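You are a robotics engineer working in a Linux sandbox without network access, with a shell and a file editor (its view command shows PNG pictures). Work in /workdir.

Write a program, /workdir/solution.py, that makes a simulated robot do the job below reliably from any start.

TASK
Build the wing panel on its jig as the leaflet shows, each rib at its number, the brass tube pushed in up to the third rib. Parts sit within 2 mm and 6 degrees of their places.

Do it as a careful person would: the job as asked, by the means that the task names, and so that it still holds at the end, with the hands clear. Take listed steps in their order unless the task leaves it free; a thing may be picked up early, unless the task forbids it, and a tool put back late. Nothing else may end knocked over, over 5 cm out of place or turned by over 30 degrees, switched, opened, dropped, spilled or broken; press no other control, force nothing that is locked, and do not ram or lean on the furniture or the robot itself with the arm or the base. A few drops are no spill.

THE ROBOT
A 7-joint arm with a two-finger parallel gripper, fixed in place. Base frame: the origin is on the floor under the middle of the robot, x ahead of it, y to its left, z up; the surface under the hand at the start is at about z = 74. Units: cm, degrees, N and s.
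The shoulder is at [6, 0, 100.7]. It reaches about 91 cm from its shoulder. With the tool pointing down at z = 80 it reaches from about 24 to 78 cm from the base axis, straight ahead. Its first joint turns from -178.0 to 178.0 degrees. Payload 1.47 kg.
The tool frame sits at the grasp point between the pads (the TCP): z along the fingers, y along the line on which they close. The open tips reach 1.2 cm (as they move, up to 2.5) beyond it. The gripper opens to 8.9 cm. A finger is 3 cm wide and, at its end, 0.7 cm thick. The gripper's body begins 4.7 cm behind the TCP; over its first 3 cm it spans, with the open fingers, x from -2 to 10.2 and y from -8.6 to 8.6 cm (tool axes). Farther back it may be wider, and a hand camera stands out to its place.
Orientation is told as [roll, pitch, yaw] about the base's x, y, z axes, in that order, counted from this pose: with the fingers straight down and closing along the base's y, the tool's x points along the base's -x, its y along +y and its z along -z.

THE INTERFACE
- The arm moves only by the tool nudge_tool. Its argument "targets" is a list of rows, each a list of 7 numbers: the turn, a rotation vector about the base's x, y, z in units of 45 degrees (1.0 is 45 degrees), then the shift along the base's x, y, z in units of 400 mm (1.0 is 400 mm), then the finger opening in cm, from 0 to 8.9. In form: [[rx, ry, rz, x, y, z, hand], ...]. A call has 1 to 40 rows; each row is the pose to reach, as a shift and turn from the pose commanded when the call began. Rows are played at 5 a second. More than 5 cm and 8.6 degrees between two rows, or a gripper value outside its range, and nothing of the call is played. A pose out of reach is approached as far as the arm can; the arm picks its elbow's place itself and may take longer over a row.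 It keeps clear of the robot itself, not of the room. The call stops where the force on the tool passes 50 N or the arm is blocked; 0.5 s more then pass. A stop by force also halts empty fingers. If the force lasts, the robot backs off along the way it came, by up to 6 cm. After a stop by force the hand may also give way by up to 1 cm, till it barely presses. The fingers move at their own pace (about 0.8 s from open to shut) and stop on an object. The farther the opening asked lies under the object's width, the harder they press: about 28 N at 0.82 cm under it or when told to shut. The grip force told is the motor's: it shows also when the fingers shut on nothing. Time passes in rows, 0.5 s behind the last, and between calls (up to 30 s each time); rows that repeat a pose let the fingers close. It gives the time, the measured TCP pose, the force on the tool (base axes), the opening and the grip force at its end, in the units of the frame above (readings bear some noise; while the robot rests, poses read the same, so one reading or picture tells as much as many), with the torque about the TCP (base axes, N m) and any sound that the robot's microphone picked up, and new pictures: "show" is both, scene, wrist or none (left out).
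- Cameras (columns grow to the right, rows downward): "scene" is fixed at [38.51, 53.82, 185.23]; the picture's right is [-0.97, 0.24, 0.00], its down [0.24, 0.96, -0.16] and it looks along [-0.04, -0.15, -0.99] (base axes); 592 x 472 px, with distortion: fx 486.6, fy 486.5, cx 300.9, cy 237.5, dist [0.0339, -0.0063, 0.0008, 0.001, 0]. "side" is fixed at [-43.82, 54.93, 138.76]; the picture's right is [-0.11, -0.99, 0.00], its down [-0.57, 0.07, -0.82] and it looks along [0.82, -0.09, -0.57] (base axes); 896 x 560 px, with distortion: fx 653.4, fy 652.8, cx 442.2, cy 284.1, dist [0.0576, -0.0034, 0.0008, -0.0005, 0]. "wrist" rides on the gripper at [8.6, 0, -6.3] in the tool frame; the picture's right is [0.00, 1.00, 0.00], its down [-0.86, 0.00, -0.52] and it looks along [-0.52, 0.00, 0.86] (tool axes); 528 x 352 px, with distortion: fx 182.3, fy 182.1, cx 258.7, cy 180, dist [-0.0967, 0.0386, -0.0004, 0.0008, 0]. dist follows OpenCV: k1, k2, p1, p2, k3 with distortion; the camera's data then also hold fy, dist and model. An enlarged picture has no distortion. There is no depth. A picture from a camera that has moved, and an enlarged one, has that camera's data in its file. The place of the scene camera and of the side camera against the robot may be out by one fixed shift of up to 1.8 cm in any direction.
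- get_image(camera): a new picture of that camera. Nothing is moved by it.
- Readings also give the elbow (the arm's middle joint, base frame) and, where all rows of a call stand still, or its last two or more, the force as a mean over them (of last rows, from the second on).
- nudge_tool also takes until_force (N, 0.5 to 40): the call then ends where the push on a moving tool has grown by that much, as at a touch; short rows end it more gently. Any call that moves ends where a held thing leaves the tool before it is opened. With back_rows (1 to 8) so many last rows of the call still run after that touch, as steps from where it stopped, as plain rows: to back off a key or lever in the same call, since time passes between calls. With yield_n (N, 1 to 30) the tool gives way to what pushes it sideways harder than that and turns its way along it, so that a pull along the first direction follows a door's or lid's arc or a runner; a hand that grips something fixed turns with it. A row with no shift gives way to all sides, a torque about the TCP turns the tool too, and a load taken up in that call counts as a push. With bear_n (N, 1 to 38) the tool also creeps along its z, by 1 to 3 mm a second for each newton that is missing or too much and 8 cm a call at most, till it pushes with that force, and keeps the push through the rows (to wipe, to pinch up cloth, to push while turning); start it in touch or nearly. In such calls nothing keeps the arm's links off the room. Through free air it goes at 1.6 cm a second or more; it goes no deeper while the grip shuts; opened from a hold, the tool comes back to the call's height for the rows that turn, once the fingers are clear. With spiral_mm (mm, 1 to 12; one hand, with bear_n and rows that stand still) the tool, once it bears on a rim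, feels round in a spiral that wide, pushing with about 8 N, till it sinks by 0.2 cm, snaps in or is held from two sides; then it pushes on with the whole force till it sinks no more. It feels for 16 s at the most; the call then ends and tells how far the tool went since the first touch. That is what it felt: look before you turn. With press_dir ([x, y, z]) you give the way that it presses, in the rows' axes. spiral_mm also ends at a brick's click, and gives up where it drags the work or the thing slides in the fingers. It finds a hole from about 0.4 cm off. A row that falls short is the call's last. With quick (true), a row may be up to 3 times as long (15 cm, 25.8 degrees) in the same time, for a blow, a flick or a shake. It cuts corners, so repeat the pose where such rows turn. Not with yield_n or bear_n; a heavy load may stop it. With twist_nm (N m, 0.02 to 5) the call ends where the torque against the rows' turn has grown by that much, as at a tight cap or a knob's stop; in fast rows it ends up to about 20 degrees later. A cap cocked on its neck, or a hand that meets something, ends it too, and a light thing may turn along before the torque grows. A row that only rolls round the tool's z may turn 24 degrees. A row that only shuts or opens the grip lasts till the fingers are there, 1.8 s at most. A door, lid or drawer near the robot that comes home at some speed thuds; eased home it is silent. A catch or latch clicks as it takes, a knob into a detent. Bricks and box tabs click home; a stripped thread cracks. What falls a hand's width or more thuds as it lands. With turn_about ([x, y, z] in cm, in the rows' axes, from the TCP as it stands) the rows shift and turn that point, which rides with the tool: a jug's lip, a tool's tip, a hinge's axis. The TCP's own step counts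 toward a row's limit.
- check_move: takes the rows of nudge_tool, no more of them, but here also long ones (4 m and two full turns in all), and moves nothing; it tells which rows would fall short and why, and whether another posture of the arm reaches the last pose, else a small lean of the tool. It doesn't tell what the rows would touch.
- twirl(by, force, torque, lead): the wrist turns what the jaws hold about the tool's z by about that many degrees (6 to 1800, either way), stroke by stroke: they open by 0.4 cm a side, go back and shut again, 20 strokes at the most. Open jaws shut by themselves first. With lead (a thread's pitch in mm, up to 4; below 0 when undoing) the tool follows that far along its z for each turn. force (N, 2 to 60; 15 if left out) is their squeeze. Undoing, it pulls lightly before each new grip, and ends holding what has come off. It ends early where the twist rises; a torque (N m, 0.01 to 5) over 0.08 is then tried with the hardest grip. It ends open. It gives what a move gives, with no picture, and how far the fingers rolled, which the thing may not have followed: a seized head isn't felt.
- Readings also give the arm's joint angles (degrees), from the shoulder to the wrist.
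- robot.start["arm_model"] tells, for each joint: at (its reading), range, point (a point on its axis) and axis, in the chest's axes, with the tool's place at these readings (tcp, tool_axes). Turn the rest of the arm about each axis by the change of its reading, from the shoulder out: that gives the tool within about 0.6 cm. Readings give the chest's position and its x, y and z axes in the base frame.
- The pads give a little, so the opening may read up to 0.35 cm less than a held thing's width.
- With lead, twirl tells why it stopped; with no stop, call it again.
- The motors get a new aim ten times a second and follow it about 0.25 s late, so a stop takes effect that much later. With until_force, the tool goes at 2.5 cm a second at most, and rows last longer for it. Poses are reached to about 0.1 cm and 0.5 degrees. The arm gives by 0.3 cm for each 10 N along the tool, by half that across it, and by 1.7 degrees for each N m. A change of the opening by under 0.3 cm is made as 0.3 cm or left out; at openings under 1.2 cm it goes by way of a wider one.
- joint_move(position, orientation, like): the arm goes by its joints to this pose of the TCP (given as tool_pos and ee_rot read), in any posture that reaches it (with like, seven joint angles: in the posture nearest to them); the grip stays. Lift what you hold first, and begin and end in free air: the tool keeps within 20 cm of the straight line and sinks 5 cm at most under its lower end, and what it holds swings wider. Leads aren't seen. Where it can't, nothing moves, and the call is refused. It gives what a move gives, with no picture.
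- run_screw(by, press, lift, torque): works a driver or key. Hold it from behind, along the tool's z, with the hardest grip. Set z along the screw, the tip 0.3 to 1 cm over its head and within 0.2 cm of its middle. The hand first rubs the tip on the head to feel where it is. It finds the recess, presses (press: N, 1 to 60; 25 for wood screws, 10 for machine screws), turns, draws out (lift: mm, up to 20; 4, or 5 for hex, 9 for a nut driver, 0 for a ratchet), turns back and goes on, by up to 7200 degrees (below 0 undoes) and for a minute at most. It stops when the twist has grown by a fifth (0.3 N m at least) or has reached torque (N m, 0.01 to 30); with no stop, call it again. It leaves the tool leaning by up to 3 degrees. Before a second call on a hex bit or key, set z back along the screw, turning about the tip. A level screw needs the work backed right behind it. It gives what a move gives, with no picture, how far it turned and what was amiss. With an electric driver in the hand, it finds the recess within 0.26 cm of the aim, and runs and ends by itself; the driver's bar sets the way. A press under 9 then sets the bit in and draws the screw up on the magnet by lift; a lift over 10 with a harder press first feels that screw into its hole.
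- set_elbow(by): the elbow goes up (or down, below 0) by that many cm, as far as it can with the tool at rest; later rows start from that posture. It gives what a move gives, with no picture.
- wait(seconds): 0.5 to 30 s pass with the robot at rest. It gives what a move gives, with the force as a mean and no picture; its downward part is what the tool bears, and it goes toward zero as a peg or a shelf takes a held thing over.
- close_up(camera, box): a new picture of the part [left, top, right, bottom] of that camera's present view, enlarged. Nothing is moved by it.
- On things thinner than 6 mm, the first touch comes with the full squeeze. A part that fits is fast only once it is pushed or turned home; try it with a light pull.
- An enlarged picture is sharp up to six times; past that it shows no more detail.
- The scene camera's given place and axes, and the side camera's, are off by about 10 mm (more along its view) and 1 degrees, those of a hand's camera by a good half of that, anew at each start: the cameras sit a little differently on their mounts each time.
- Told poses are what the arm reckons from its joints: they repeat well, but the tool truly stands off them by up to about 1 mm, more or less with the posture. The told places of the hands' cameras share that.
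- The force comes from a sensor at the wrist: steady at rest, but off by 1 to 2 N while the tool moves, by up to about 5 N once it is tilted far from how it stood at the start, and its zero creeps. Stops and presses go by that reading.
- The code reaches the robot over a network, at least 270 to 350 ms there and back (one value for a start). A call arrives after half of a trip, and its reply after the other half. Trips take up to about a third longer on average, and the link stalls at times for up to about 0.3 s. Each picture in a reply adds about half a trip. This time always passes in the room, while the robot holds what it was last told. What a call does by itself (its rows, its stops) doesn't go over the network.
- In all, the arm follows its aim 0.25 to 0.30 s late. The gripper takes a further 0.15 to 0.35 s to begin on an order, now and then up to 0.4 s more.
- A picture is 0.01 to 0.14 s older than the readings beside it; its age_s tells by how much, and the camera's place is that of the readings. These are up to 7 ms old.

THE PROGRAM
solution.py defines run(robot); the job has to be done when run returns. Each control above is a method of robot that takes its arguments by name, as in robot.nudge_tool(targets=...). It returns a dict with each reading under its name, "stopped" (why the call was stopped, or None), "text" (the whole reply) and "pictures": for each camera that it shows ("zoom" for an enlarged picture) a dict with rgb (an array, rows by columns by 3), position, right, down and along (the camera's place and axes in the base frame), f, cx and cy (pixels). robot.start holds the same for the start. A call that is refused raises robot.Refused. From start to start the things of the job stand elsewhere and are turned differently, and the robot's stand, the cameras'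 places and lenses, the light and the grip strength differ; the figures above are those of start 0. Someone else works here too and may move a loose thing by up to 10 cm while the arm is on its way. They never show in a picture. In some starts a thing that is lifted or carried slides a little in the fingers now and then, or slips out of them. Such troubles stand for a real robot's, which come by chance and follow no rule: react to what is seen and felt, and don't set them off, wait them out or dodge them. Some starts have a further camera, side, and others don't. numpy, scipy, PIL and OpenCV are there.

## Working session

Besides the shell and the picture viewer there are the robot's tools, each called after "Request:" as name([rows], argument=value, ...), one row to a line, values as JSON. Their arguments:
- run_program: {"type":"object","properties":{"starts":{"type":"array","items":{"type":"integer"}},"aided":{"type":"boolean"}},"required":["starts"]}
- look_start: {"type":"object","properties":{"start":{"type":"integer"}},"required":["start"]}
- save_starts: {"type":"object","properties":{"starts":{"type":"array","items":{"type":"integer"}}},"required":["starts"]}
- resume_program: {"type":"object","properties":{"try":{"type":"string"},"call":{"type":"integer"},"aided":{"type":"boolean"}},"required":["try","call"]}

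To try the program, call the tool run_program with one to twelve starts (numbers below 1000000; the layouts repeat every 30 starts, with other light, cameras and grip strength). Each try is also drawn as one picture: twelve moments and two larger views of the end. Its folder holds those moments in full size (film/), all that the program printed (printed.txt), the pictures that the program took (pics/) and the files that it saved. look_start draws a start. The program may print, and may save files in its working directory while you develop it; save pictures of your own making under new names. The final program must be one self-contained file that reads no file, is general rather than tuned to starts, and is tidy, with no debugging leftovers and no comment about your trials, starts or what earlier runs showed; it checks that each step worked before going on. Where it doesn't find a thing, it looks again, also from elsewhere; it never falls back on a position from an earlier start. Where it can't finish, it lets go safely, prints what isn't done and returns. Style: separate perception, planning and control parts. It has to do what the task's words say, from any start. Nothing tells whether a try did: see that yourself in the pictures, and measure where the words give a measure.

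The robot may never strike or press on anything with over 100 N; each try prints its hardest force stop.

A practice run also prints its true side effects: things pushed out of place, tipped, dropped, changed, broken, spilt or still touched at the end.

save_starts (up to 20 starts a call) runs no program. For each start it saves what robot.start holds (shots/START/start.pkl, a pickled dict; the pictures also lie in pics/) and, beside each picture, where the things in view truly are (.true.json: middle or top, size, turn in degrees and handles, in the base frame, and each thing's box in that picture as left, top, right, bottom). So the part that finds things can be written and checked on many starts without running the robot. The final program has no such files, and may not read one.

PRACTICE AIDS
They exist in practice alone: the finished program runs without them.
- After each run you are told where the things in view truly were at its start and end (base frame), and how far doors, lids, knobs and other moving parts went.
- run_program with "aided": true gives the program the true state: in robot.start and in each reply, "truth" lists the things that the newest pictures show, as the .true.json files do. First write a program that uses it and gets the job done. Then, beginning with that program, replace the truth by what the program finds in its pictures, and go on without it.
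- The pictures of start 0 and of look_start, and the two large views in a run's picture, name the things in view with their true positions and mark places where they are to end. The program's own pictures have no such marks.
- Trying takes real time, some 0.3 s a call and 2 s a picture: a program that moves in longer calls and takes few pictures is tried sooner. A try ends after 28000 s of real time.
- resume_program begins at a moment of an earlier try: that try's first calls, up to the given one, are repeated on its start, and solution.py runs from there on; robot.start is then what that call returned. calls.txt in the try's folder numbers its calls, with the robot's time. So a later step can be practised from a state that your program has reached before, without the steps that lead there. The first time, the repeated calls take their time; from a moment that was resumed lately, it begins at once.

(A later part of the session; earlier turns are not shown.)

```bash
cd /workdir && cat src/00_head.py src/10_geometry.py src/20_kit.py
```

```text
"""Builds the wing panel on its jig.

The order is the leaflet's: lower spar, ribs W1 to W8, servo mount, servo, stringers and
upper spar, joiner tube. Every part is found in the hand camera's pictures by fitting its
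outline, is measured again in the fingers together with the jig, is set down by feel and is
checked where it sits.

Lengths are in cm and angles in degrees. Poses are 4 x 4 matrices, in the board's frame
unless named otherwise: x along the span from W1 to W8, y from the ribs' noses to their
tails, z up from the green mat.
"""
import itertools
from dataclasses import dataclass

import cv2
import numpy as np
from scipy import ndimage
from scipy.optimize import least_squares
from scipy.spatial.transform import Rotation


class Trouble(Exception):
    """A step did not work out."""


# ======================================================================================
# Geometry
# ======================================================================================

def pose(place=(0, 0, 0), axes=np.eye(3)):
    result = np.eye(4)
    result[:3, :3], result[:3, 3] = axes, place
    return result


def shift(x=0.0, y=0.0, z=0.0):
    return pose((x, y, z))


def turn(axis, angle):
    return pose(axes=Rotation.from_euler(axis, angle, degrees=True).as_matrix())


def motion(step):
    """The pose for three shifts and a rotation vector."""
    return pose(step[:3], Rotation.from_rotvec(step[3:], degrees=True).as_matrix())


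def step_of(change):
    return np.r_[change[:3, 3], Rotation.from_matrix(change[:3, :3]).as_rotvec(degrees=True)]


def inverse(frame):
    return pose(-frame[:3, 3] @ frame[:3, :3], frame[:3, :3].T)


def carry(frame, points):
    return np.asarray(points, float) @ frame[:3, :3].T + frame[:3, 3]


def gap(first, second):
    """Distance and angle between two poses."""
    step = step_of(inverse(first) @ second)
    return np.linalg.norm(step[:3]), np.linalg.norm(step[3:])


def blend(first, second, share):
    return first @ motion(share * step_of(inverse(first) @ second))


def unit(vectors):
    vectors = np.asarray(vectors, float)
    return vectors / (np.linalg.norm(vectors, axis=-1, keepdims=True) + 1e-12)


def wrap(angle):
    return (angle + 180.0) % 360.0 - 180.0


def bearing(vector):
    return np.degrees(np.arctan2(vector[1], vector[0]))


def circle(u, v, radius, corners=16):
    angles = (np.arange(corners) + 0.5) * 2 * np.pi / corners
    return np.c_[u + radius * np.cos(angles), v + radius * np.sin(angles)]


def oblong(u0, u1, v0, v1, bevel=0.0):
    if not bevel:
        return [(u0, v0), (u1, v0), (u1, v1), (u0, v1)]
    return [(u0 + bevel, v0), (u1 - bevel, v0), (u1, v0 + bevel), (u1, v1 - bevel),
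            (u1 - bevel, v1), (u0 + bevel, v1), (u0, v1 - bevel), (u0, v0 + bevel)]


class Prism:
    """An outline with holes, drawn out along one axis. `order` names the outline's two
    axes and then that one."""

    def __init__(self, order, outline, low, high, holes=()):
        self.order = ["xyz".index(name) for name in order]
        self.low, self.high = min(low, high), max(low, high)
        self.rings = [self._wound(outline, 1)] + [self._wound(hole, -1) for hole in holes]
        self.starts = np.vstack(self.rings)
        self.sides = np.vstack([np.roll(ring, -1, axis=0) - ring for ring in self.rings])
        self.least = self._lift(self.starts.min(axis=0), self.low)
        self.most = self._lift(self.starts.max(axis=0), self.high)

    @staticmethod
    def _wound(ring, sense):
        ring = np.array(ring, float)
        area = cv2.contourArea(ring.astype(np.float32), oriented=True)
        return ring if area * sense > 0 else ring[::-1]

    def _lift(self, flat, height):
        point = np.zeros(3)
        point[self.order] = flat[0], flat[1], height
        return point

    def _holds(self, flat):
        offset = flat[:, None] - self.starts
        spans = (offset[..., 1] < 0) != (offset[..., 1] < self.sides[:, 1])
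        side = offset[..., 0] * self.sides[:, 1] - offset[..., 1] * self.sides[:, 0]
        return (spans & ((side < 0) == (self.sides[:, 1] > 0))).sum(axis=1) % 2 == 1

    def edges(self):
        """Yields each edge's two ends and the normals of the two faces that meet in it."""
        for ring in self.rings:
            sides = unit(np.roll(ring, -1, axis=0) - ring)
            normals = [self._lift((side[1], -side[0]), 0) for side in sides]
            for k, corner in enumerate(ring):
                for height, sign in ((self.low, -1), (self.high, 1)):
                    yield (self._lift(corner, height), self._lift(ring[(k + 1) % len(ring)], height),
                           normals[k], self._lift((0, 0), sign))
                yield self._lift(corner, self.low), self._lift(corner, self.high), normals[k - 1], normals[k]

    def hides(self, points, eye):
        """Which of the points this prism hides from the eye."""
        rays = eye - points
        rays[np.abs(rays) < 1e-9] = 1e-9
        bounds = np.stack([(self.least - points) / rays, (self.most - points) / rays])
        enter = np.maximum(bounds.min(axis=0).max(axis=1), 0)
        leave = np.minimum(bounds.max(axis=0).min(axis=1), 1)
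        hidden = enter < leave
        if hidden.any():
            first = (points + enter[:, None] * rays)[hidden][:, self.order[:2]]
            path = ((leave - enter)[:, None] * rays)[hidden][:, None, self.order[:2]]
            offset = self.starts - first[:, None]
            cross = path[..., 0] * self.sides[:, 1] - path[..., 1] * self.sides[:, 0] + 1e-12
            on_path = (offset[..., 0] * self.sides[:, 1] - offset[..., 1] * self.sides[:, 0]) / cross
            on_side = (offset[..., 0] * path[..., 1] - offset[..., 1] * path[..., 0]) / cross
            cuts = (np.abs(on_path - 0.5) < 0.5) & (np.abs(on_side - 0.5) < 0.5)
            hidden[hidden] = cuts.any(axis=1) | self._holds(first + path[:, 0] / 2)
        return hidden

    def distance(self, points, limit):
        """The least distance of the points, below zero if one lies inside; at most `limit`."""
        points = points[((points > self.least - limit) & (points < self.most + limit)).all(axis=1)]
        if not len(points):
            return limit
        flat, height = points[:, self.order[:2]], points[:, self.order[2]]
        offset = flat[:, None] - self.starts
        along = np.clip((offset * self.sides).sum(axis=2) / (self.sides ** 2).sum(axis=1), 0, 1)
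        across = np.linalg.norm(offset - along[..., None] * self.sides, axis=2).min(axis=1)
        across[self._holds(flat)] *= -1
        beyond = np.maximum(self.low - height, height - self.high)
        outside = np.hypot(np.maximum(across, 0), np.maximum(beyond, 0))
        return min(limit, (outside + np.minimum(np.maximum(across, beyond), 0)).min())


def block(x0, x1, y0, y1, z0, z1):
    return Prism("xyz", oblong(x0, x1, y0, y1), z0, z1)


class Shape:
    """A body made of prisms, with points strewn along its edges."""

    def __init__(self, prisms, spacing=0.2):
        self.prisms = list(prisms)
        rows = []
        for prism in self.prisms:
            for start, end, left, right in prism.edges():
                length = np.linalg.norm(end - start)
                count = max(1, round(length / spacing))
                places = start + np.outer((np.arange(count) + 0.5) / count, end - start)
                rest = np.r_[(end - start) / count, left, right]
                rows.append(np.c_[places, np.tile(rest, (count, 1))])
        self.points, self.strides, self.left, self.right = np.split(np.vstack(rows), 4, axis=1)
        self.least = np.min([prism.least for prism in self.prisms], axis=0)
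        self.most = np.max([prism.most for prism in self.prisms], axis=0)
        self.corners = np.array(list(itertools.product(*zip(self.least, self.most))))

    def outline(self, eye):
        """Which edge points lie on a contour or on a sharp crease that faces the eye."""
        rays = eye - self.points
        left, right = (rays * self.left).sum(axis=1) > 0, (rays * self.right).sum(axis=1) > 0
        sharp = (self.left * self.right).sum(axis=1) < 0.8
        return (left != right) | (left & sharp)

    def hides(self, points, eye):
        hidden = np.zeros(len(points), bool)
        for prism in self.prisms:
            hidden |= prism.hides(points, eye)
        return hidden

    def distance(self, points, limit):
        points = points[((points > self.least - limit) & (points < self.most + limit)).all(axis=1)]
        return min(prism.distance(points, limit) for prism in self.prisms) if len(points) else limit


def clearance(bodies, others, limit=1.0):
    """The least gap between two lists of (shape, pose); at most `limit`."""
    for (shape, frame), (other, other_frame) in itertools.product(bodies, others):
        relative = inverse(other_frame) @ frame
        corners = carry(relative, shape.corners)
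        reach = max(limit, 0.01)
        if (corners.min(axis=0) < other.most + reach).all() and (corners.max(axis=0) > other.least - reach).all():
            limit = min(limit, other.distance(carry(relative, shape.points), reach),
                        shape.distance(carry(inverse(relative), other.points), reach))
    return limit


# ======================================================================================
# The kit and the gripper
# ======================================================================================

MAT_HEIGHT = 75.5        # the mat over the floor, as a first guess
TABLE_Z = -1.5
JIG_TOP = 1.6
SLOT_FLOOR = 2.6         # the ribs and the lower spar rest at this height
SPAR_LINE = 3.3
RIB_PITCH = 4.5
RIB_THICKNESS = 0.3
STAND_FLOOR = 0.6
STAND_LINE = 2.0         # where the ribs' spar notches lie in their stands
STANDS = [side * (25.5 + 5.2 * k) for side in (-1, 1) for k in range(4)]
RACK_TOP = 1.2
TUBE_HOLE = (-1.6, 1.15)
FRONT_NOTCH, MAIN_NOTCH, REAR_NOTCH, MOUNT_NOTCH = (-3.1, 1.55), (0.0, 1.85), (4.2, 1.08), (2.1, 1.25)


def station(index):
    return (index - 3.5) * RIB_PITCH


def rib_tail(index):
    return 12.5 - 0.75 * index


def fork(middle, slot, width, foot, floor, top, flare=0.15):
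    """The outline of a block with a flared slot."""
    half = [(slot / 2, floor), (slot / 2, top - 0.25), (slot / 2 + flare, top), (width / 2, top), (width / 2, foot)]
    return [(middle + u, v) for u, v in half] + [(middle - u, v) for u, v in reversed(half)]


def rib_shape(index):
    """A rib; its origin is the middle of the lower spar notch's mouth."""
    tail = rib_tail(index)
    aft = np.linspace(0, 1, 11)
    crest = np.vstack([[(-4.0, 1.69), (-3.3, 2.03), (-2.4, 2.26), (-1.4, 2.37)], np.c_[aft * tail, 2.4 - 2 * aft ** 1.72]])

    def top(y):
        return np.interp(y, *crest.T)

    notches = [(*FRONT_NOTCH, 0.54), (*MAIN_NOTCH, 0.64), (*REAR_NOTCH, 0.54)]
    if index in (3, 4):
        notches.append((*MOUNT_NOTCH, 2.04))
    back = [[tuple(corner)] for corner in crest if all(abs(corner[0] - y) > width / 2 + 0.11 for y, _, width in notches)]
    for y, floor, width in notches:
        walls = []
        for side in (-1, 1):
            wall, lip = y + side * width / 2, y + side * (width / 2 + 0.1)
            flared = side * y <= 0
            rim = [(lip, top(lip)), (wall, top(lip) - 0.17)] if flared else [(wall, top(wall))]
            walls += (rim + [(wall, floor)])[::-side]
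        back.append(walls)
    belly = [(tail, 0), (0.42, 0), (0.32, 0.15), (0.32, 0.6), (-0.32, 0.6), (-0.32, 0.15), (-0.42, 0),
             (-3.9, 0), (-4.4, 0.25), (-4.6, 0.75), (-4.35, 1.35)]
    holes = [circle(*TUBE_HOLE, 0.33, 12)] if index < 2 else []
    outline = belly + [corner for piece in sorted(back) for corner in piece]
    return Shape([Prism("yzx", outline, -RIB_THICKNESS / 2, RIB_THICKNESS / 2, holes)], 0.15)


def rod_shape(side):
    return Shape([Prism("yzx", oblong(-side / 2, side / 2, -side / 2, side / 2), -18, 18)], 0.15)


def mount_shape():
    """The mount; its origin is the middle of its bounding box, like the servo's."""
    side = [(-2.6, 0.55), (-2.6, 0.25), (-2.05, 0.25), (-2.05, -0.55), (2.05, -0.55), (2.05, 0.25),
            (2.6, 0.25), (2.6, 0.55)]
    plate = Prism("xyz", oblong(-2.6, 2.6, -1, 1), 0.25, 0.55, [oblong(-1.18, 1.18, -0.63, 0.63)])
    return Shape([plate] + [Prism("xzy", side, sign * 0.63, sign * 0.999) for sign in (-1, 1)], 0.1)


def servo_shape():
    """The servo, with its hub toward +x."""
    return Shape([Prism("xzy", oblong(-1.15, 1.15, -1.4, 0.9, 0.08), -0.6, 0.6),
                  Prism("xzy", oblong(-0.92, 0.92, -1.25, -0.23), -0.605, 0.605),
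                  block(-1.6, 1.6, -0.58, 0.58, -0.03, 0.15),
                  Prism("xyz", circle(0.5, 0, 0.53), 0.9, 1.25),
                  Prism("xyz", circle(0.5, 0, 0.6), 1.25, 1.4)], 0.08)


def jig_shape():
    prisms = [block(-19.5, 19.5, -3.5, 16.5, 0, JIG_TOP)]
    for index in range(8):
        clip = fork(station(index), 0.34, 1.34, JIG_TOP, SLOT_FLOOR, 3.3)
        for y in (SPAR_LINE - 3.8, SPAR_LINE + rib_tail(index) - 1.4):
            prisms.append(Prism("xzy", clip, y - 0.5, y + 0.5))
    for side in (-1, 1):
        prisms.append(Prism("yzx", fork(SPAR_LINE, 0.64, 1.44, JIG_TOP, SLOT_FLOOR, 3.3), side * 16.9, side * 17.9))
        prisms.append(Prism("xyz", oblong(side * 18.3 - 0.25, side * 18.3 + 0.25, 2.58, 4.02), JIG_TOP, 3.27))
    return Shape(prisms, 0.25)


def stands_shape():
    """The ribs' stands, the rods' rack and the tube's cradle."""
    prisms = [Prism("xzy", fork(x, 0.36, 1.36, 0, STAND_FLOOR, 1.2), y - 0.6, y + 0.6)
              for x in STANDS for y in (-1.0, 7.6)]
    prisms += [block(x - 0.6, x + 0.6, -16.4, -4.8, 0, RACK_TOP) for x in (-13, 13)]
    prisms += [Prism("yzx", fork(-11, 0.66, 1.44, 0, 1.1, 1.55), x - 0.4, x + 0.4) for x in (-36, -28)]
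    return Shape(prisms, 0.3)


JIG = jig_shape()
STAND_SET = stands_shape()
BOARD = Shape([block(-45, 45, -17, 17, TABLE_Z, 0)], 0.5)
TABLE = Shape([block(-80, 80, -18.5, 50, TABLE_Z - 3, TABLE_Z)], 5.0)
KEEP_OUT = Shape([Prism("yzx", [(19, TABLE_Z), (32, 30), (45, 30), (45, TABLE_Z)], -25, 26),      # the leaflet
                  block(36, 62, 19, 46, TABLE_Z, 8)], 1.0)                                       # the rag
FURNITURE = [(shape, np.eye(4)) for shape in (JIG, STAND_SET, BOARD, TABLE, KEEP_OUT)]


def ground_height(x, y):
    on_board = (np.abs(x) < 45) & (np.abs(y) < 17)
    on_jig = (np.abs(x) < 19.5) & (np.abs(y - 6.5) < 10)
    return np.where(on_jig, JIG_TOP, np.where(on_board, 0.0, TABLE_Z))


def finger_reach(opening):
    """How far the finger tips reach beyond the grasp point."""
    return float(np.interp(opening, (0, 1, 2, 3.5, 5, 7, 8.9), (2.5, 2.55, 2.57, 2.52, 2.35, 1.92, 1.2)))


def finger_shape():
    """One finger; its origin is the middle of the pad's front edge, and y points outward."""
    knuckle = [(0.35, -3.9), (1.65, -3.9), (1.9, -4.7), (4.6, -5.8), (4.6, -7.4), (0.35, -7.4)]
    return Shape([block(-1.55, 1.55, 0, 0.7, -5.3, 0), block(-1.15, 1.15, 0.7, 1.35, -4.2, -1.45),
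                  Prism("yzx", knuckle, -1.7, 1.7)], 0.3)


FINGER = finger_shape()
PALM = Shape([block(-2, 2.6, -5, 5, -11, -4.7), block(-5, 5, -5, 5, -22, -9), block(2.6, 10.2, -2, 2, -12, -7.5)], 1.0)
CAMERA_BODY = Shape([block(7, 10.2, -2.2, 2.2, -9, -4.7)], 1.0)


def finger_bodies(tool, opening):
    return [(FINGER, tool @ turn("z", angle) @ shift(0, opening / 2, finger_reach(opening))) for angle in (0, 180)]


def gripper_bodies(tool, opening):
    return finger_bodies(tool, opening) + [(PALM, tool), (CAMERA_BODY, tool)]


@dataclass(eq=False)
class Part:
    name: str
    kind: str
    shape: Shape
    seat: np.ndarray            # where it is to end
    pose: np.ndarray = None     # where it was last seen, if it isn't in the fingers
    index: int = 0


def surroundings(parts, without=None):
    """All that stands on the table, as far as it is known."""
    return FURNITURE + [(part.shape, part.pose) for part in parts if part is not without and part.pose is not None]


def make_parts():
    """The parts in the leaflet's order."""
    def on_ribs(x, spot, lift):
        return shift(x, SPAR_LINE + spot[0], SLOT_FLOOR + spot[1] + lift)

    spar, stringer = rod_shape(0.6), rod_shape(0.5)
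    tube = Shape([Prism("yzx", circle(0, 0, 0.3, 24), -6, 6)], 0.15)
    ribs = [Part(f"rib W{k + 1}", "rib", rib_shape(k), on_ribs(station(k), (0, 0), 0), index=k) for k in range(8)]
    return [Part("lower spar", "spar", spar, on_ribs(0, (0, 0), 0.3)), *ribs,
            Part("servo mount", "mount", mount_shape(), on_ribs(0, MOUNT_NOTCH, -0.25)),
            Part("servo", "servo", servo_shape(), on_ribs(0, MOUNT_NOTCH, 0.33)),
            Part("rear stringer", "stringer", stringer, on_ribs(0, REAR_NOTCH, 0.25)),
            Part("front stringer", "stringer", stringer, on_ribs(0, FRONT_NOTCH, 0.25)),
            Part("upper spar", "spar", spar, on_ribs(0, MAIN_NOTCH, 0.3)),
            Part("joiner tube", "tube", tube, on_ribs(station(2) - RIB_THICKNESS / 2 - 6, TUBE_HOLE, 0))]
```

```bash
cd /workdir && cat src/30_track.py src/35_find.py
```

```text
# ======================================================================================
# Perception: pictures and outline fitting
# ======================================================================================

class View:
    """A picture, its lens, and its camera's pose in some frame."""

    def __init__(self, picture):
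        self.image = np.asarray(picture["rgb"], np.float32)
        self.focal = np.array([picture["f"], picture.get("fy", picture["f"])])
        self.centre = np.array([picture["cx"], picture["cy"]])
        self.distortion = picture.get("dist")
        self.size = np.array(self.image.shape[1::-1])
        axes = Rotation.from_matrix(np.c_[picture["right"], picture["down"], picture["along"]]).as_matrix()
        self.told = pose(picture["position"], axes)     # in the base frame, as the robot tells it
        self.camera = self.told
        self.tool = None                                # the tool's pose, for the hand's camera
        self.screens = []                               # the gripper's bodies, seen from the camera

    def pixels(self, local):
        """Pixels of points given in the camera's frame."""
        flat = local[..., :2] / np.maximum(local[..., 2:], 0.1)
        if self.distortion is not None:
            k1, k2, p1, p2, k3 = self.distortion
            x, y = np.moveaxis(np.clip(flat, -4, 4), -1, 0)
            r2 = x * x + y * y
            gain = 1 + r2 * (k1 + r2 * (k2 + r2 * k3))
            flat = np.stack([x * gain + 2 * p1 * x * y + p2 * (r2 + 2 * x * x),
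                             y * gain + p1 * (r2 + 2 * y * y) + 2 * p2 * x * y], axis=-1)
        return flat * self.focal + self.centre

    def project(self, points):
        return self.pixels(carry(inverse(self.camera), points))

    def within(self, points, border=3):
        local = carry(inverse(self.camera), points)
        pixels = self.pixels(local)
        return (local[..., 2] > 1) & ((pixels > border) & (pixels < self.size - 1 - border)).all(axis=-1)

    def sees(self, points, bodies=()):
        """Which points are in the picture and hidden neither by the gripper nor by the bodies."""
        seen = self.within(points)
        eye = self.camera[:3, 3]
        lifted = points + 0.03 * unit(eye - points)
        for shape, frame in [*bodies, *((shape, self.camera @ frame) for shape, frame in self.screens)]:
            back = inverse(frame)
            seen[seen] = ~shape.hides(carry(back, lifted[seen]), carry(back, eye))
        return seen

    def colours(self, pixels):
        grid = np.asarray(pixels, np.float32)
        return cv2.remap(self.image, grid[..., 0], grid[..., 1], cv2.INTER_LINEAR, borderMode=cv2.BORDER_REPLICATE)


class EdgeScan:
    """Colour steps found across a shape's visible edges in one view."""
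    STEP = 0.5          # pixels between samples
    FAINT = 2.5         # colour change per pixel that counts as half an edge

    def __init__(self, view, shape, frame, bodies, spread):
        chosen = np.flatnonzero(shape.outline(carry(inverse(frame), view.camera[:3, 3])))
        chosen = chosen[view.within(carry(frame, shape.points[chosen]))]
        points, strides = shape.points[chosen], shape.strides[chosen]
        along = view.project(carry(frame, points + strides / 2)) - view.project(carry(frame, points - strides / 2))
        lengths = np.linalg.norm(along, axis=1)
        keep = np.diff(np.floor(np.cumsum(np.minimum(lengths / 3, 1))), prepend=0) > 0
        keep[keep] = view.sees(carry(frame, points[keep]), [*bodies, (shape, frame)])
        self.view, self.points, self.count = view, points[keep], keep.sum()
        along = unit(along[keep])
        self.normals = along[:, ::-1] * (1, -1)
        self.pixels = view.project(carry(frame, self.points))
        self.slopes = np.stack([self.offsets(frame @ motion(step)) * 100 for step in np.eye(6) / 100], axis=1)
        if self.count:
            wanted = 2.5 * np.percentile(np.linalg.norm(self.slopes * spread, axis=1), 90) + 4
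            self._scan(along, int(min(wanted, 70) / self.STEP))

    def _scan(self, along, half):
        self.half = half
        across = np.arange(-half, half + 1) * self.STEP
        line = self.pixels[:, None] + across[:, None] * self.normals[:, None]
        colours = np.mean([self.view.colours(line + k * along[:, None]) for k in (-2, -1, 0, 1, 2)], axis=0)
        change = ndimage.gaussian_filter1d(colours, 0.8 / self.STEP, axis=1, order=1, mode="nearest") / self.STEP
        self.contrast = np.sqrt((change ** 2).mean(axis=2))
        around = ndimage.maximum_filter1d(self.contrast, 7, axis=1)
        self.peaks = (self.contrast / (around + 1e-6)) ** 4 * around ** 2 / (around ** 2 + self.FAINT ** 2)

    def offsets(self, frame, marks=None):
        """How far the edge points at that pose lie from the marks, across the edges."""
        moved = self.view.project(carry(frame, self.points)) - self.pixels
        return (moved * self.normals).sum(axis=1) - (0 if marks is None else marks)

    def scorer(self, blur):
        """A function that rates small motions by how many edge points they lay on colour steps."""
        peaks = ndimage.gaussian_filter1d(self.peaks, blur / self.STEP, axis=1, mode="constant") * max(1, blur) ** 0.5
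        peaks[:, [0, -1]] = 0
        rows = np.arange(self.count)

        def score(steps):
            columns = np.rint(steps @ self.slopes.T / self.STEP).astype(int) + self.half
            return peaks[rows, np.clip(columns, 0, 2 * self.half)].sum(axis=1)
        return score

    def marks(self, expected, width):
        """The colour step next to each expected offset, and a weight for it."""
        across = np.arange(-self.half, self.half + 1) * self.STEP
        crest = self.contrast == ndimage.maximum_filter1d(self.contrast, 3, axis=1)
        rating = crest * self.peaks * np.exp(-0.5 * ((across - expected[:, None]) / width) ** 2)
        rows, best = np.arange(self.count), 1 + rating[:, 1:-1].argmax(axis=1)
        before, at, after = (self.contrast[rows, best + k] for k in (-1, 0, 1))
        fine = np.clip((after - before) / (2 * (2 * at - before - after) + 1e-6), -0.5, 0.5)
        return across[best] + fine * self.STEP, self.peaks[rows, best] * (rating[rows, best] > 0.02)


@dataclass
class Fit:
    pose: np.ndarray
    match: float = 0.0          # the share of the visible edges that the pictures bear out
    count: int = 0              # the number of visible edge points
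    doubt: np.ndarray = None    # the spread that is left, in the shape's own axes


def search_motion(scans, spread):
    """The motion, of about the given spread, that best lays the edges on colour steps."""
    dice = np.random.default_rng(0)
    total = sum(scan.count for scan in scans)
    sweep = np.median(np.concatenate([np.linalg.norm(scan.slopes * spread, axis=1) for scan in scans]))
    best = np.zeros((1, 6))
    for scale in (1.0, 0.45, 0.2, 0.1, 0.05):
        scorers = [scan.scorer(max(0.5, 0.25 * sweep * scale)) for scan in scans]
        trials = np.vstack([best, best[dice.integers(len(best), size=700)] + scale * dice.normal(size=(700, 6))])
        trials *= spread > 0
        scores = sum(score(trials * spread) for score in scorers) / total - 0.003 * (trials ** 2).sum(axis=1)
        best = trials[np.argsort(-scores)[:max(1, round(25 * scale))]]
    return best[0] * spread


def fit_shape(views, shape, guess, spread, bodies=(), search=True):
    """Fits a shape's edges to the views. `spread` is how far off the guess may be: three
    shifts and three turns in the shape's own axes, zero for what is known."""
    spread = np.array(spread, float)
    fit = Fit(guess, doubt=spread)
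    for share in (1.0, 0.2, 0.0) if search else (0.2, 0.0):
        scans = [scan for view in views if (scan := EdgeScan(view, shape, fit.pose, bodies, share * spread)).count]
        if not scans:
            return Fit(guess, doubt=spread)
        step = search_motion(scans, share * spread) if share else np.zeros(6)
        before = np.divide(step_of(inverse(guess) @ fit.pose), spread, out=np.zeros(6), where=spread > 0)
        slopes = np.vstack([scan.slopes for scan in scans])
        for width in (1.2, 0.9, 0.7, 0.7):
            marks, weights = np.hstack([scan.marks(scan.slopes @ step, width) for scan in scans])
            trust = weights / (1 + ((slopes @ step - marks) / (0.7 * width)) ** 2) ** 2
            rows = slopes * spread
            normal = (rows.T * trust) @ rows + np.eye(6)
            step = spread * np.linalg.solve(normal, (rows.T * trust) @ marks - before)
        match = np.mean(weights * np.exp(-0.5 * ((slopes @ step - marks) / 0.9) ** 2))
        fit = Fit(fit.pose @ motion(step), match, len(marks), spread * np.sqrt(np.diag(np.linalg.inv(normal))))
    return fit


# ======================================================================================
# Perception: finding things
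# ======================================================================================

def plane_grid(x0, x1, y0, y1, z, cell):
    x, y = np.meshgrid(np.arange(x0, x1, cell), np.arange(y0, y1, cell))
    return np.dstack([x, y, np.full_like(x, z)])


def is_green(colours):
    red, green, blue = np.moveaxis(colours, -1, 0)
    return (green - red > 0.1 * (green + red + 10)) & (green > 0.95 * blue)


def find_board(views):
    """The board's rough pose in the base frame, from the green of its mat."""
    grid = plane_grid(-70.0, 130.0, -130.0, 130.0, MAT_HEIGHT, 1.0)
    evidence = sum(view.within(grid) * (2.0 * is_green(view.colours(view.project(grid))) - 1) for view in views)
    patch = plane_grid(-55.0, 56.0, -55.0, 56.0, 0.0, 1.0)
    best_score, best = -np.inf, None
    for yaw in range(-180, 180, 3):
        x, y, _ = np.moveaxis(carry(turn("z", -yaw), patch), -1, 0)
        mat = (np.abs(x) < 45) & (np.abs(y) < 17) & ~((np.abs(x) < 19.5) & (y > -3.5))
        template = np.where(mat, 1.0, -0.7 * ((np.abs(x) < 49) & (np.abs(y) < 21)))
        scores = cv2.filter2D(evidence.astype(np.float32), -1, template.astype(np.float32), borderType=cv2.BORDER_CONSTANT)
        scores[grid @ turn("z", yaw)[:3, 1] < 20] = -np.inf      # the noses point to the robot's side
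        cell = np.unravel_index(scores.argmax(), scores.shape)
        if scores[cell] > best_score:
            best_score, best = scores[cell], shift(*grid[cell]) @ turn("z", yaw)
    return best


def find_jig(view, guess):
    """Fits the jig to one picture, from a guess that may be some centimetres off."""
    plate = Shape(JIG.prisms[:1], 0.5)
    fits = [fit_shape([view], plate, guess @ shift(x, y), (1.2, 1.2, 1.0, 1, 1, 2))
            for x, y in ((0, 0), (2.5, 0), (-2.5, 0), (0, 2.5), (0, -2.5))]
    fits = [fit_shape([view], JIG, fit.pose, (0.2, 0.2, 0.2, 0.5, 0.5, 0.5)) for fit in fits]
    return max(fits, key=lambda fit: fit.match)


def calibrate(sightings, mount, level):
    """The camera's true pose on the tool and the board's correction, from pairs of a view and
    the jig's pose in it. `level` is the correction of the board's height, found by touch."""
    scans = [EdgeScan(view, JIG, jig, (), np.zeros(6)) for view, jig in sightings]
    marks = [scan.marks(np.zeros(scan.count), 0.7) for scan in scans]

    def unpack(values):
        return mount @ motion(values[:6]), motion(np.r_[values[6:8], level, 0, 0, values[8]])

    def misfit(values):
        camera, board = unpack(values)
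        return np.concatenate([weights * scan.offsets(scan.view.camera @ inverse(scan.view.tool @ camera) @ board, found)
                               for scan, (found, weights) in zip(scans, marks)])

    rough = least_squares(misfit, np.zeros(9))
    return unpack(least_squares(misfit, rough.x, loss="cauchy", f_scale=0.7).x)


def name_ribs(sightings, ribs):
    """Tells by their outlines which rib stands where. `sightings` maps a stand to its views."""
    found = {}
    for x, views in sightings.items():
        fits = [fit_shape(views, rib.shape, shift(x, STAND_LINE, STAND_FLOOR), (0.08, 0.6, 0.05, 0.3, 0.3, 0.3), FURNITURE)
                for rib in ribs]
        fit, rib = max(zip(fits, ribs), key=lambda pair: pair[0].match)
        if fit.match > max(0.55, found[rib].match if rib in found else 0):
            found[rib] = fit
    return {rib: fit.pose for rib, fit in found.items()}


def scan_rack(view):
    """The rods on the rack, as pairs of kind and rough pose."""
    grid = plane_grid(-10.0, 10.0, -16.4, -4.6, RACK_TOP + 0.4, 0.05)
    colours = np.median(view.colours(view.project(grid)), axis=1)
    labels, count = ndimage.label(ndimage.binary_opening(~is_green(colours), np.ones(7)))
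    rods = []
    for label in range(1, count + 1):
        red, _, blue = np.median(colours[labels == label], axis=0)
        kind, side = ("spar", 0.6) if red > 1.3 * blue and red > 90 else ("stringer", 0.5)
        rods.append((kind, shift(0, grid[labels == label, 0, 1].mean(), RACK_TOP + side / 2)))
    return rods


@dataclass
class Blob:
    place: np.ndarray
    heading: float      # of its long side
    length: float
    area: float
    blue: float         # the share of it that is blue


def foreign_blobs(view, bodies, region):
    """Patches of the region (x0, x1, y0, y1) that look neither like the ground nor like a known body."""
    cell = 0.15
    grid = plane_grid(*region, 0.0, cell)
    ground = grid[..., 2] = ground_height(grid[..., 0], grid[..., 1])
    seen = view.sees(grid.reshape(-1, 3), bodies).reshape(ground.shape)
    seen &= ndimage.maximum_filter(ground, 3) == ndimage.minimum_filter(ground, 3)
    seen = ndimage.binary_erosion(seen)
    colours = cv2.GaussianBlur(view.colours(view.project(grid)), (0, 0), 0.7)
    logs = np.log(colours + 12)
    foreign = seen & (ground == 0) & ~is_green(colours) & (colours.max(axis=2) > 35)
    for level in (TABLE_Z, JIG_TOP):
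        here = seen & (ground == level)
        if here.any():
            change = logs - np.median(logs[here], axis=0)
            foreign |= here & ((np.ptp(change, axis=2) > 0.22) | (change.mean(axis=2) < -0.55))
    foreign = ndimage.binary_opening(foreign, np.ones((2, 2)))
    labels, count = ndimage.label(ndimage.binary_dilation(foreign, iterations=4))
    blobs = []
    for label in range(1, count + 1):
        inside = foreign & (labels == label)
        if inside.sum() * cell ** 2 > 0.6:
            (x, y), sides, angle = cv2.minAreaRect(grid[inside][:, :2].astype(np.float32))
            foot = np.array([x, y, np.median(ground[inside])])
            ray = view.camera[:3, 3] - foot
            blobs.append(Blob(foot + 0.7 * ray / ray[2], angle + 90 * (sides[1] > sides[0]), max(sides), inside.sum() * cell ** 2,
                              np.mean(colours[inside][:, 2] > 1.4 * colours[inside][:, 0] + 5)))
    return blobs


def slope_maps(view, blur):
    """For eight directions, how near each pixel lies to a colour step across that direction."""
    smooth = cv2.GaussianBlur(view.image, (0, 0), 1.0)
    across, down = (cv2.Sobel(smooth, cv2.CV_32F, *order, scale=1 / 8) for order in ((1, 0), (0, 1)))
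    maps = []
    for angle in np.arange(8) * np.pi / 8:
        power = ((np.cos(angle) * across + np.sin(angle) * down) ** 2).mean(axis=2)
        whole = (across ** 2 + down ** 2).mean(axis=2)
        edge = (power / (whole + EdgeScan.FAINT ** 2)) ** 3
        maps.append(cv2.GaussianBlur(edge.astype(np.float32), (0, 0), blur))
    return np.array(maps)


def best_pose(views, shape, guesses, bodies, reach):
    """The best fit near any of the guesses, each of which may be off sideways by `reach`."""
    maps = [slope_maps(view, 2.5) for view in views]
    offsets = plane_grid(-reach, reach + 0.01, -reach, reach + 0.01, 0.0, reach / 9).reshape(-1, 1, 3)
    ranked = []
    for guess in guesses:
        scores = np.zeros(len(offsets))
        for view, slopes in zip(views, maps):
            eye = carry(inverse(guess), view.camera[:3, 3])
            chosen = np.flatnonzero(shape.outline(eye))
            chosen = chosen[::1 + len(chosen) // 160]
            points = shape.points[chosen]
            chosen = chosen[~shape.hides(points + 0.03 * unit(eye - points), eye)]
            points = carry(guess, shape.points[chosen])
            along = view.project(points + shape.strides[chosen] @ guess[:3, :3].T) - view.project(points)
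            sector = np.rint(np.arctan2(-along[:, 0], along[:, 1]) * 8 / np.pi).astype(int) % 8
            u, v = np.moveaxis(np.clip(np.rint(view.project(points + offsets)), 0, view.size - 1).astype(int), -1, 0)
            scores += slopes[sector, v, u].mean(axis=1)
        ranked.append((scores.max(), shift(*offsets[scores.argmax(), 0]) @ guess))
    ranked.sort(key=lambda pair: -pair[0])
    lever = np.linalg.norm(shape.most - shape.least) / 2
    spread = (0.2, 0.2, 0.2) + (min(7, 25 / lever),) * 3
    fits = [fit_shape(views, shape, guess, spread, bodies) for _, guess in ranked[:12]]
    best = max(fits, key=lambda fit: (fit.match - 0.3) * np.sqrt(fit.count))
    return fit_shape(views, shape, best.pose, spread, bodies)


def resting_poses(part, blob, leaning):
    """The ways in which a part can lie at a blob: flat on the ground, or else leaning."""
    rolls = {"servo": (0, 90, -90, 180), "mount": (0, 90, 180), "rib": (0,)}.get(part.kind, (0,))
    rests = [turn("x", roll) for roll in rolls]
    if part.kind == "servo":
        rests += [turn("y", 72), turn("y", -72)] * leaning
        yaws = np.arange(0, 360, 12)
    elif part.kind == "mount":
        yaws = np.arange(0, 180, 10)
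    else:
        yaws = blob.heading + np.arange(-6, 7, 2)
    leans = [turn(axis, angle) for axis in "xy" for angle in (-35, -18, 18, 35)] if leaning else [np.eye(4)]
    ground = ground_height(*blob.place[:2])
    poses = []
    for rest, yaw, lean in itertools.product(rests, yaws, leans):
        axes = turn("z", yaw) @ lean @ rest
        height = -carry(axes, part.shape.points)[:, 2].min()
        floors = {ground_height(blob.place[0] + dx, blob.place[1] + dy).item()
                  for dx, dy in ((2, 2), (2, -2), (-2, 2), (-2, -2))} if leaning else {ground}
        poses += [shift(*blob.place[:2], floor + height) @ axes for floor in floors]
    return poses


class Eye:
    """Takes the hand camera's pictures and places them in the board's frame."""

    def __init__(self, robot, arm):
        self.robot, self.arm = robot, arm
        self.lens = View(robot.start["pictures"]["wrist"])
        self.told_mount = inverse(arm.home) @ self.lens.told
        self.mount = self.told_mount

    def place(self, view):
        view.tool = inverse(self.arm.board) @ view.told @ inverse(self.told_mount)
        view.camera = view.tool @ self.mount
        view.screens = finger_bodies(inverse(self.mount), self.arm.width) + [(PALM, inverse(self.mount))]
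        return view

    def wide(self):
        return self.place(View(self.robot.get_image(camera="wrist")["pictures"]["wrist"]))

    def close(self, points, margin=0.8):
        """An enlarged picture of the points."""
        self.lens.camera = self.arm.tool @ self.mount
        points = np.atleast_2d(points)
        points = np.vstack([points + margin * side * axis for axis in np.eye(3) for side in (-1, 1)])
        pixels = self.lens.project(points[self.lens.within(points, 0)])
        if not len(pixels):
            return self.wide()
        middle = (pixels.min(axis=0) + pixels.max(axis=0)) / 2
        half = self.lens.size / 2 * np.clip((np.ptp(pixels, axis=0) / self.lens.size).max(), 1 / 6, 1)
        middle = np.clip(middle, half, self.lens.size - half)
        box = [int(round(value)) for value in (*(middle - half), *(middle + half))]
        return self.place(View(self.robot.close_up(camera="wrist", box=box)["pictures"]["zoom"]))
```

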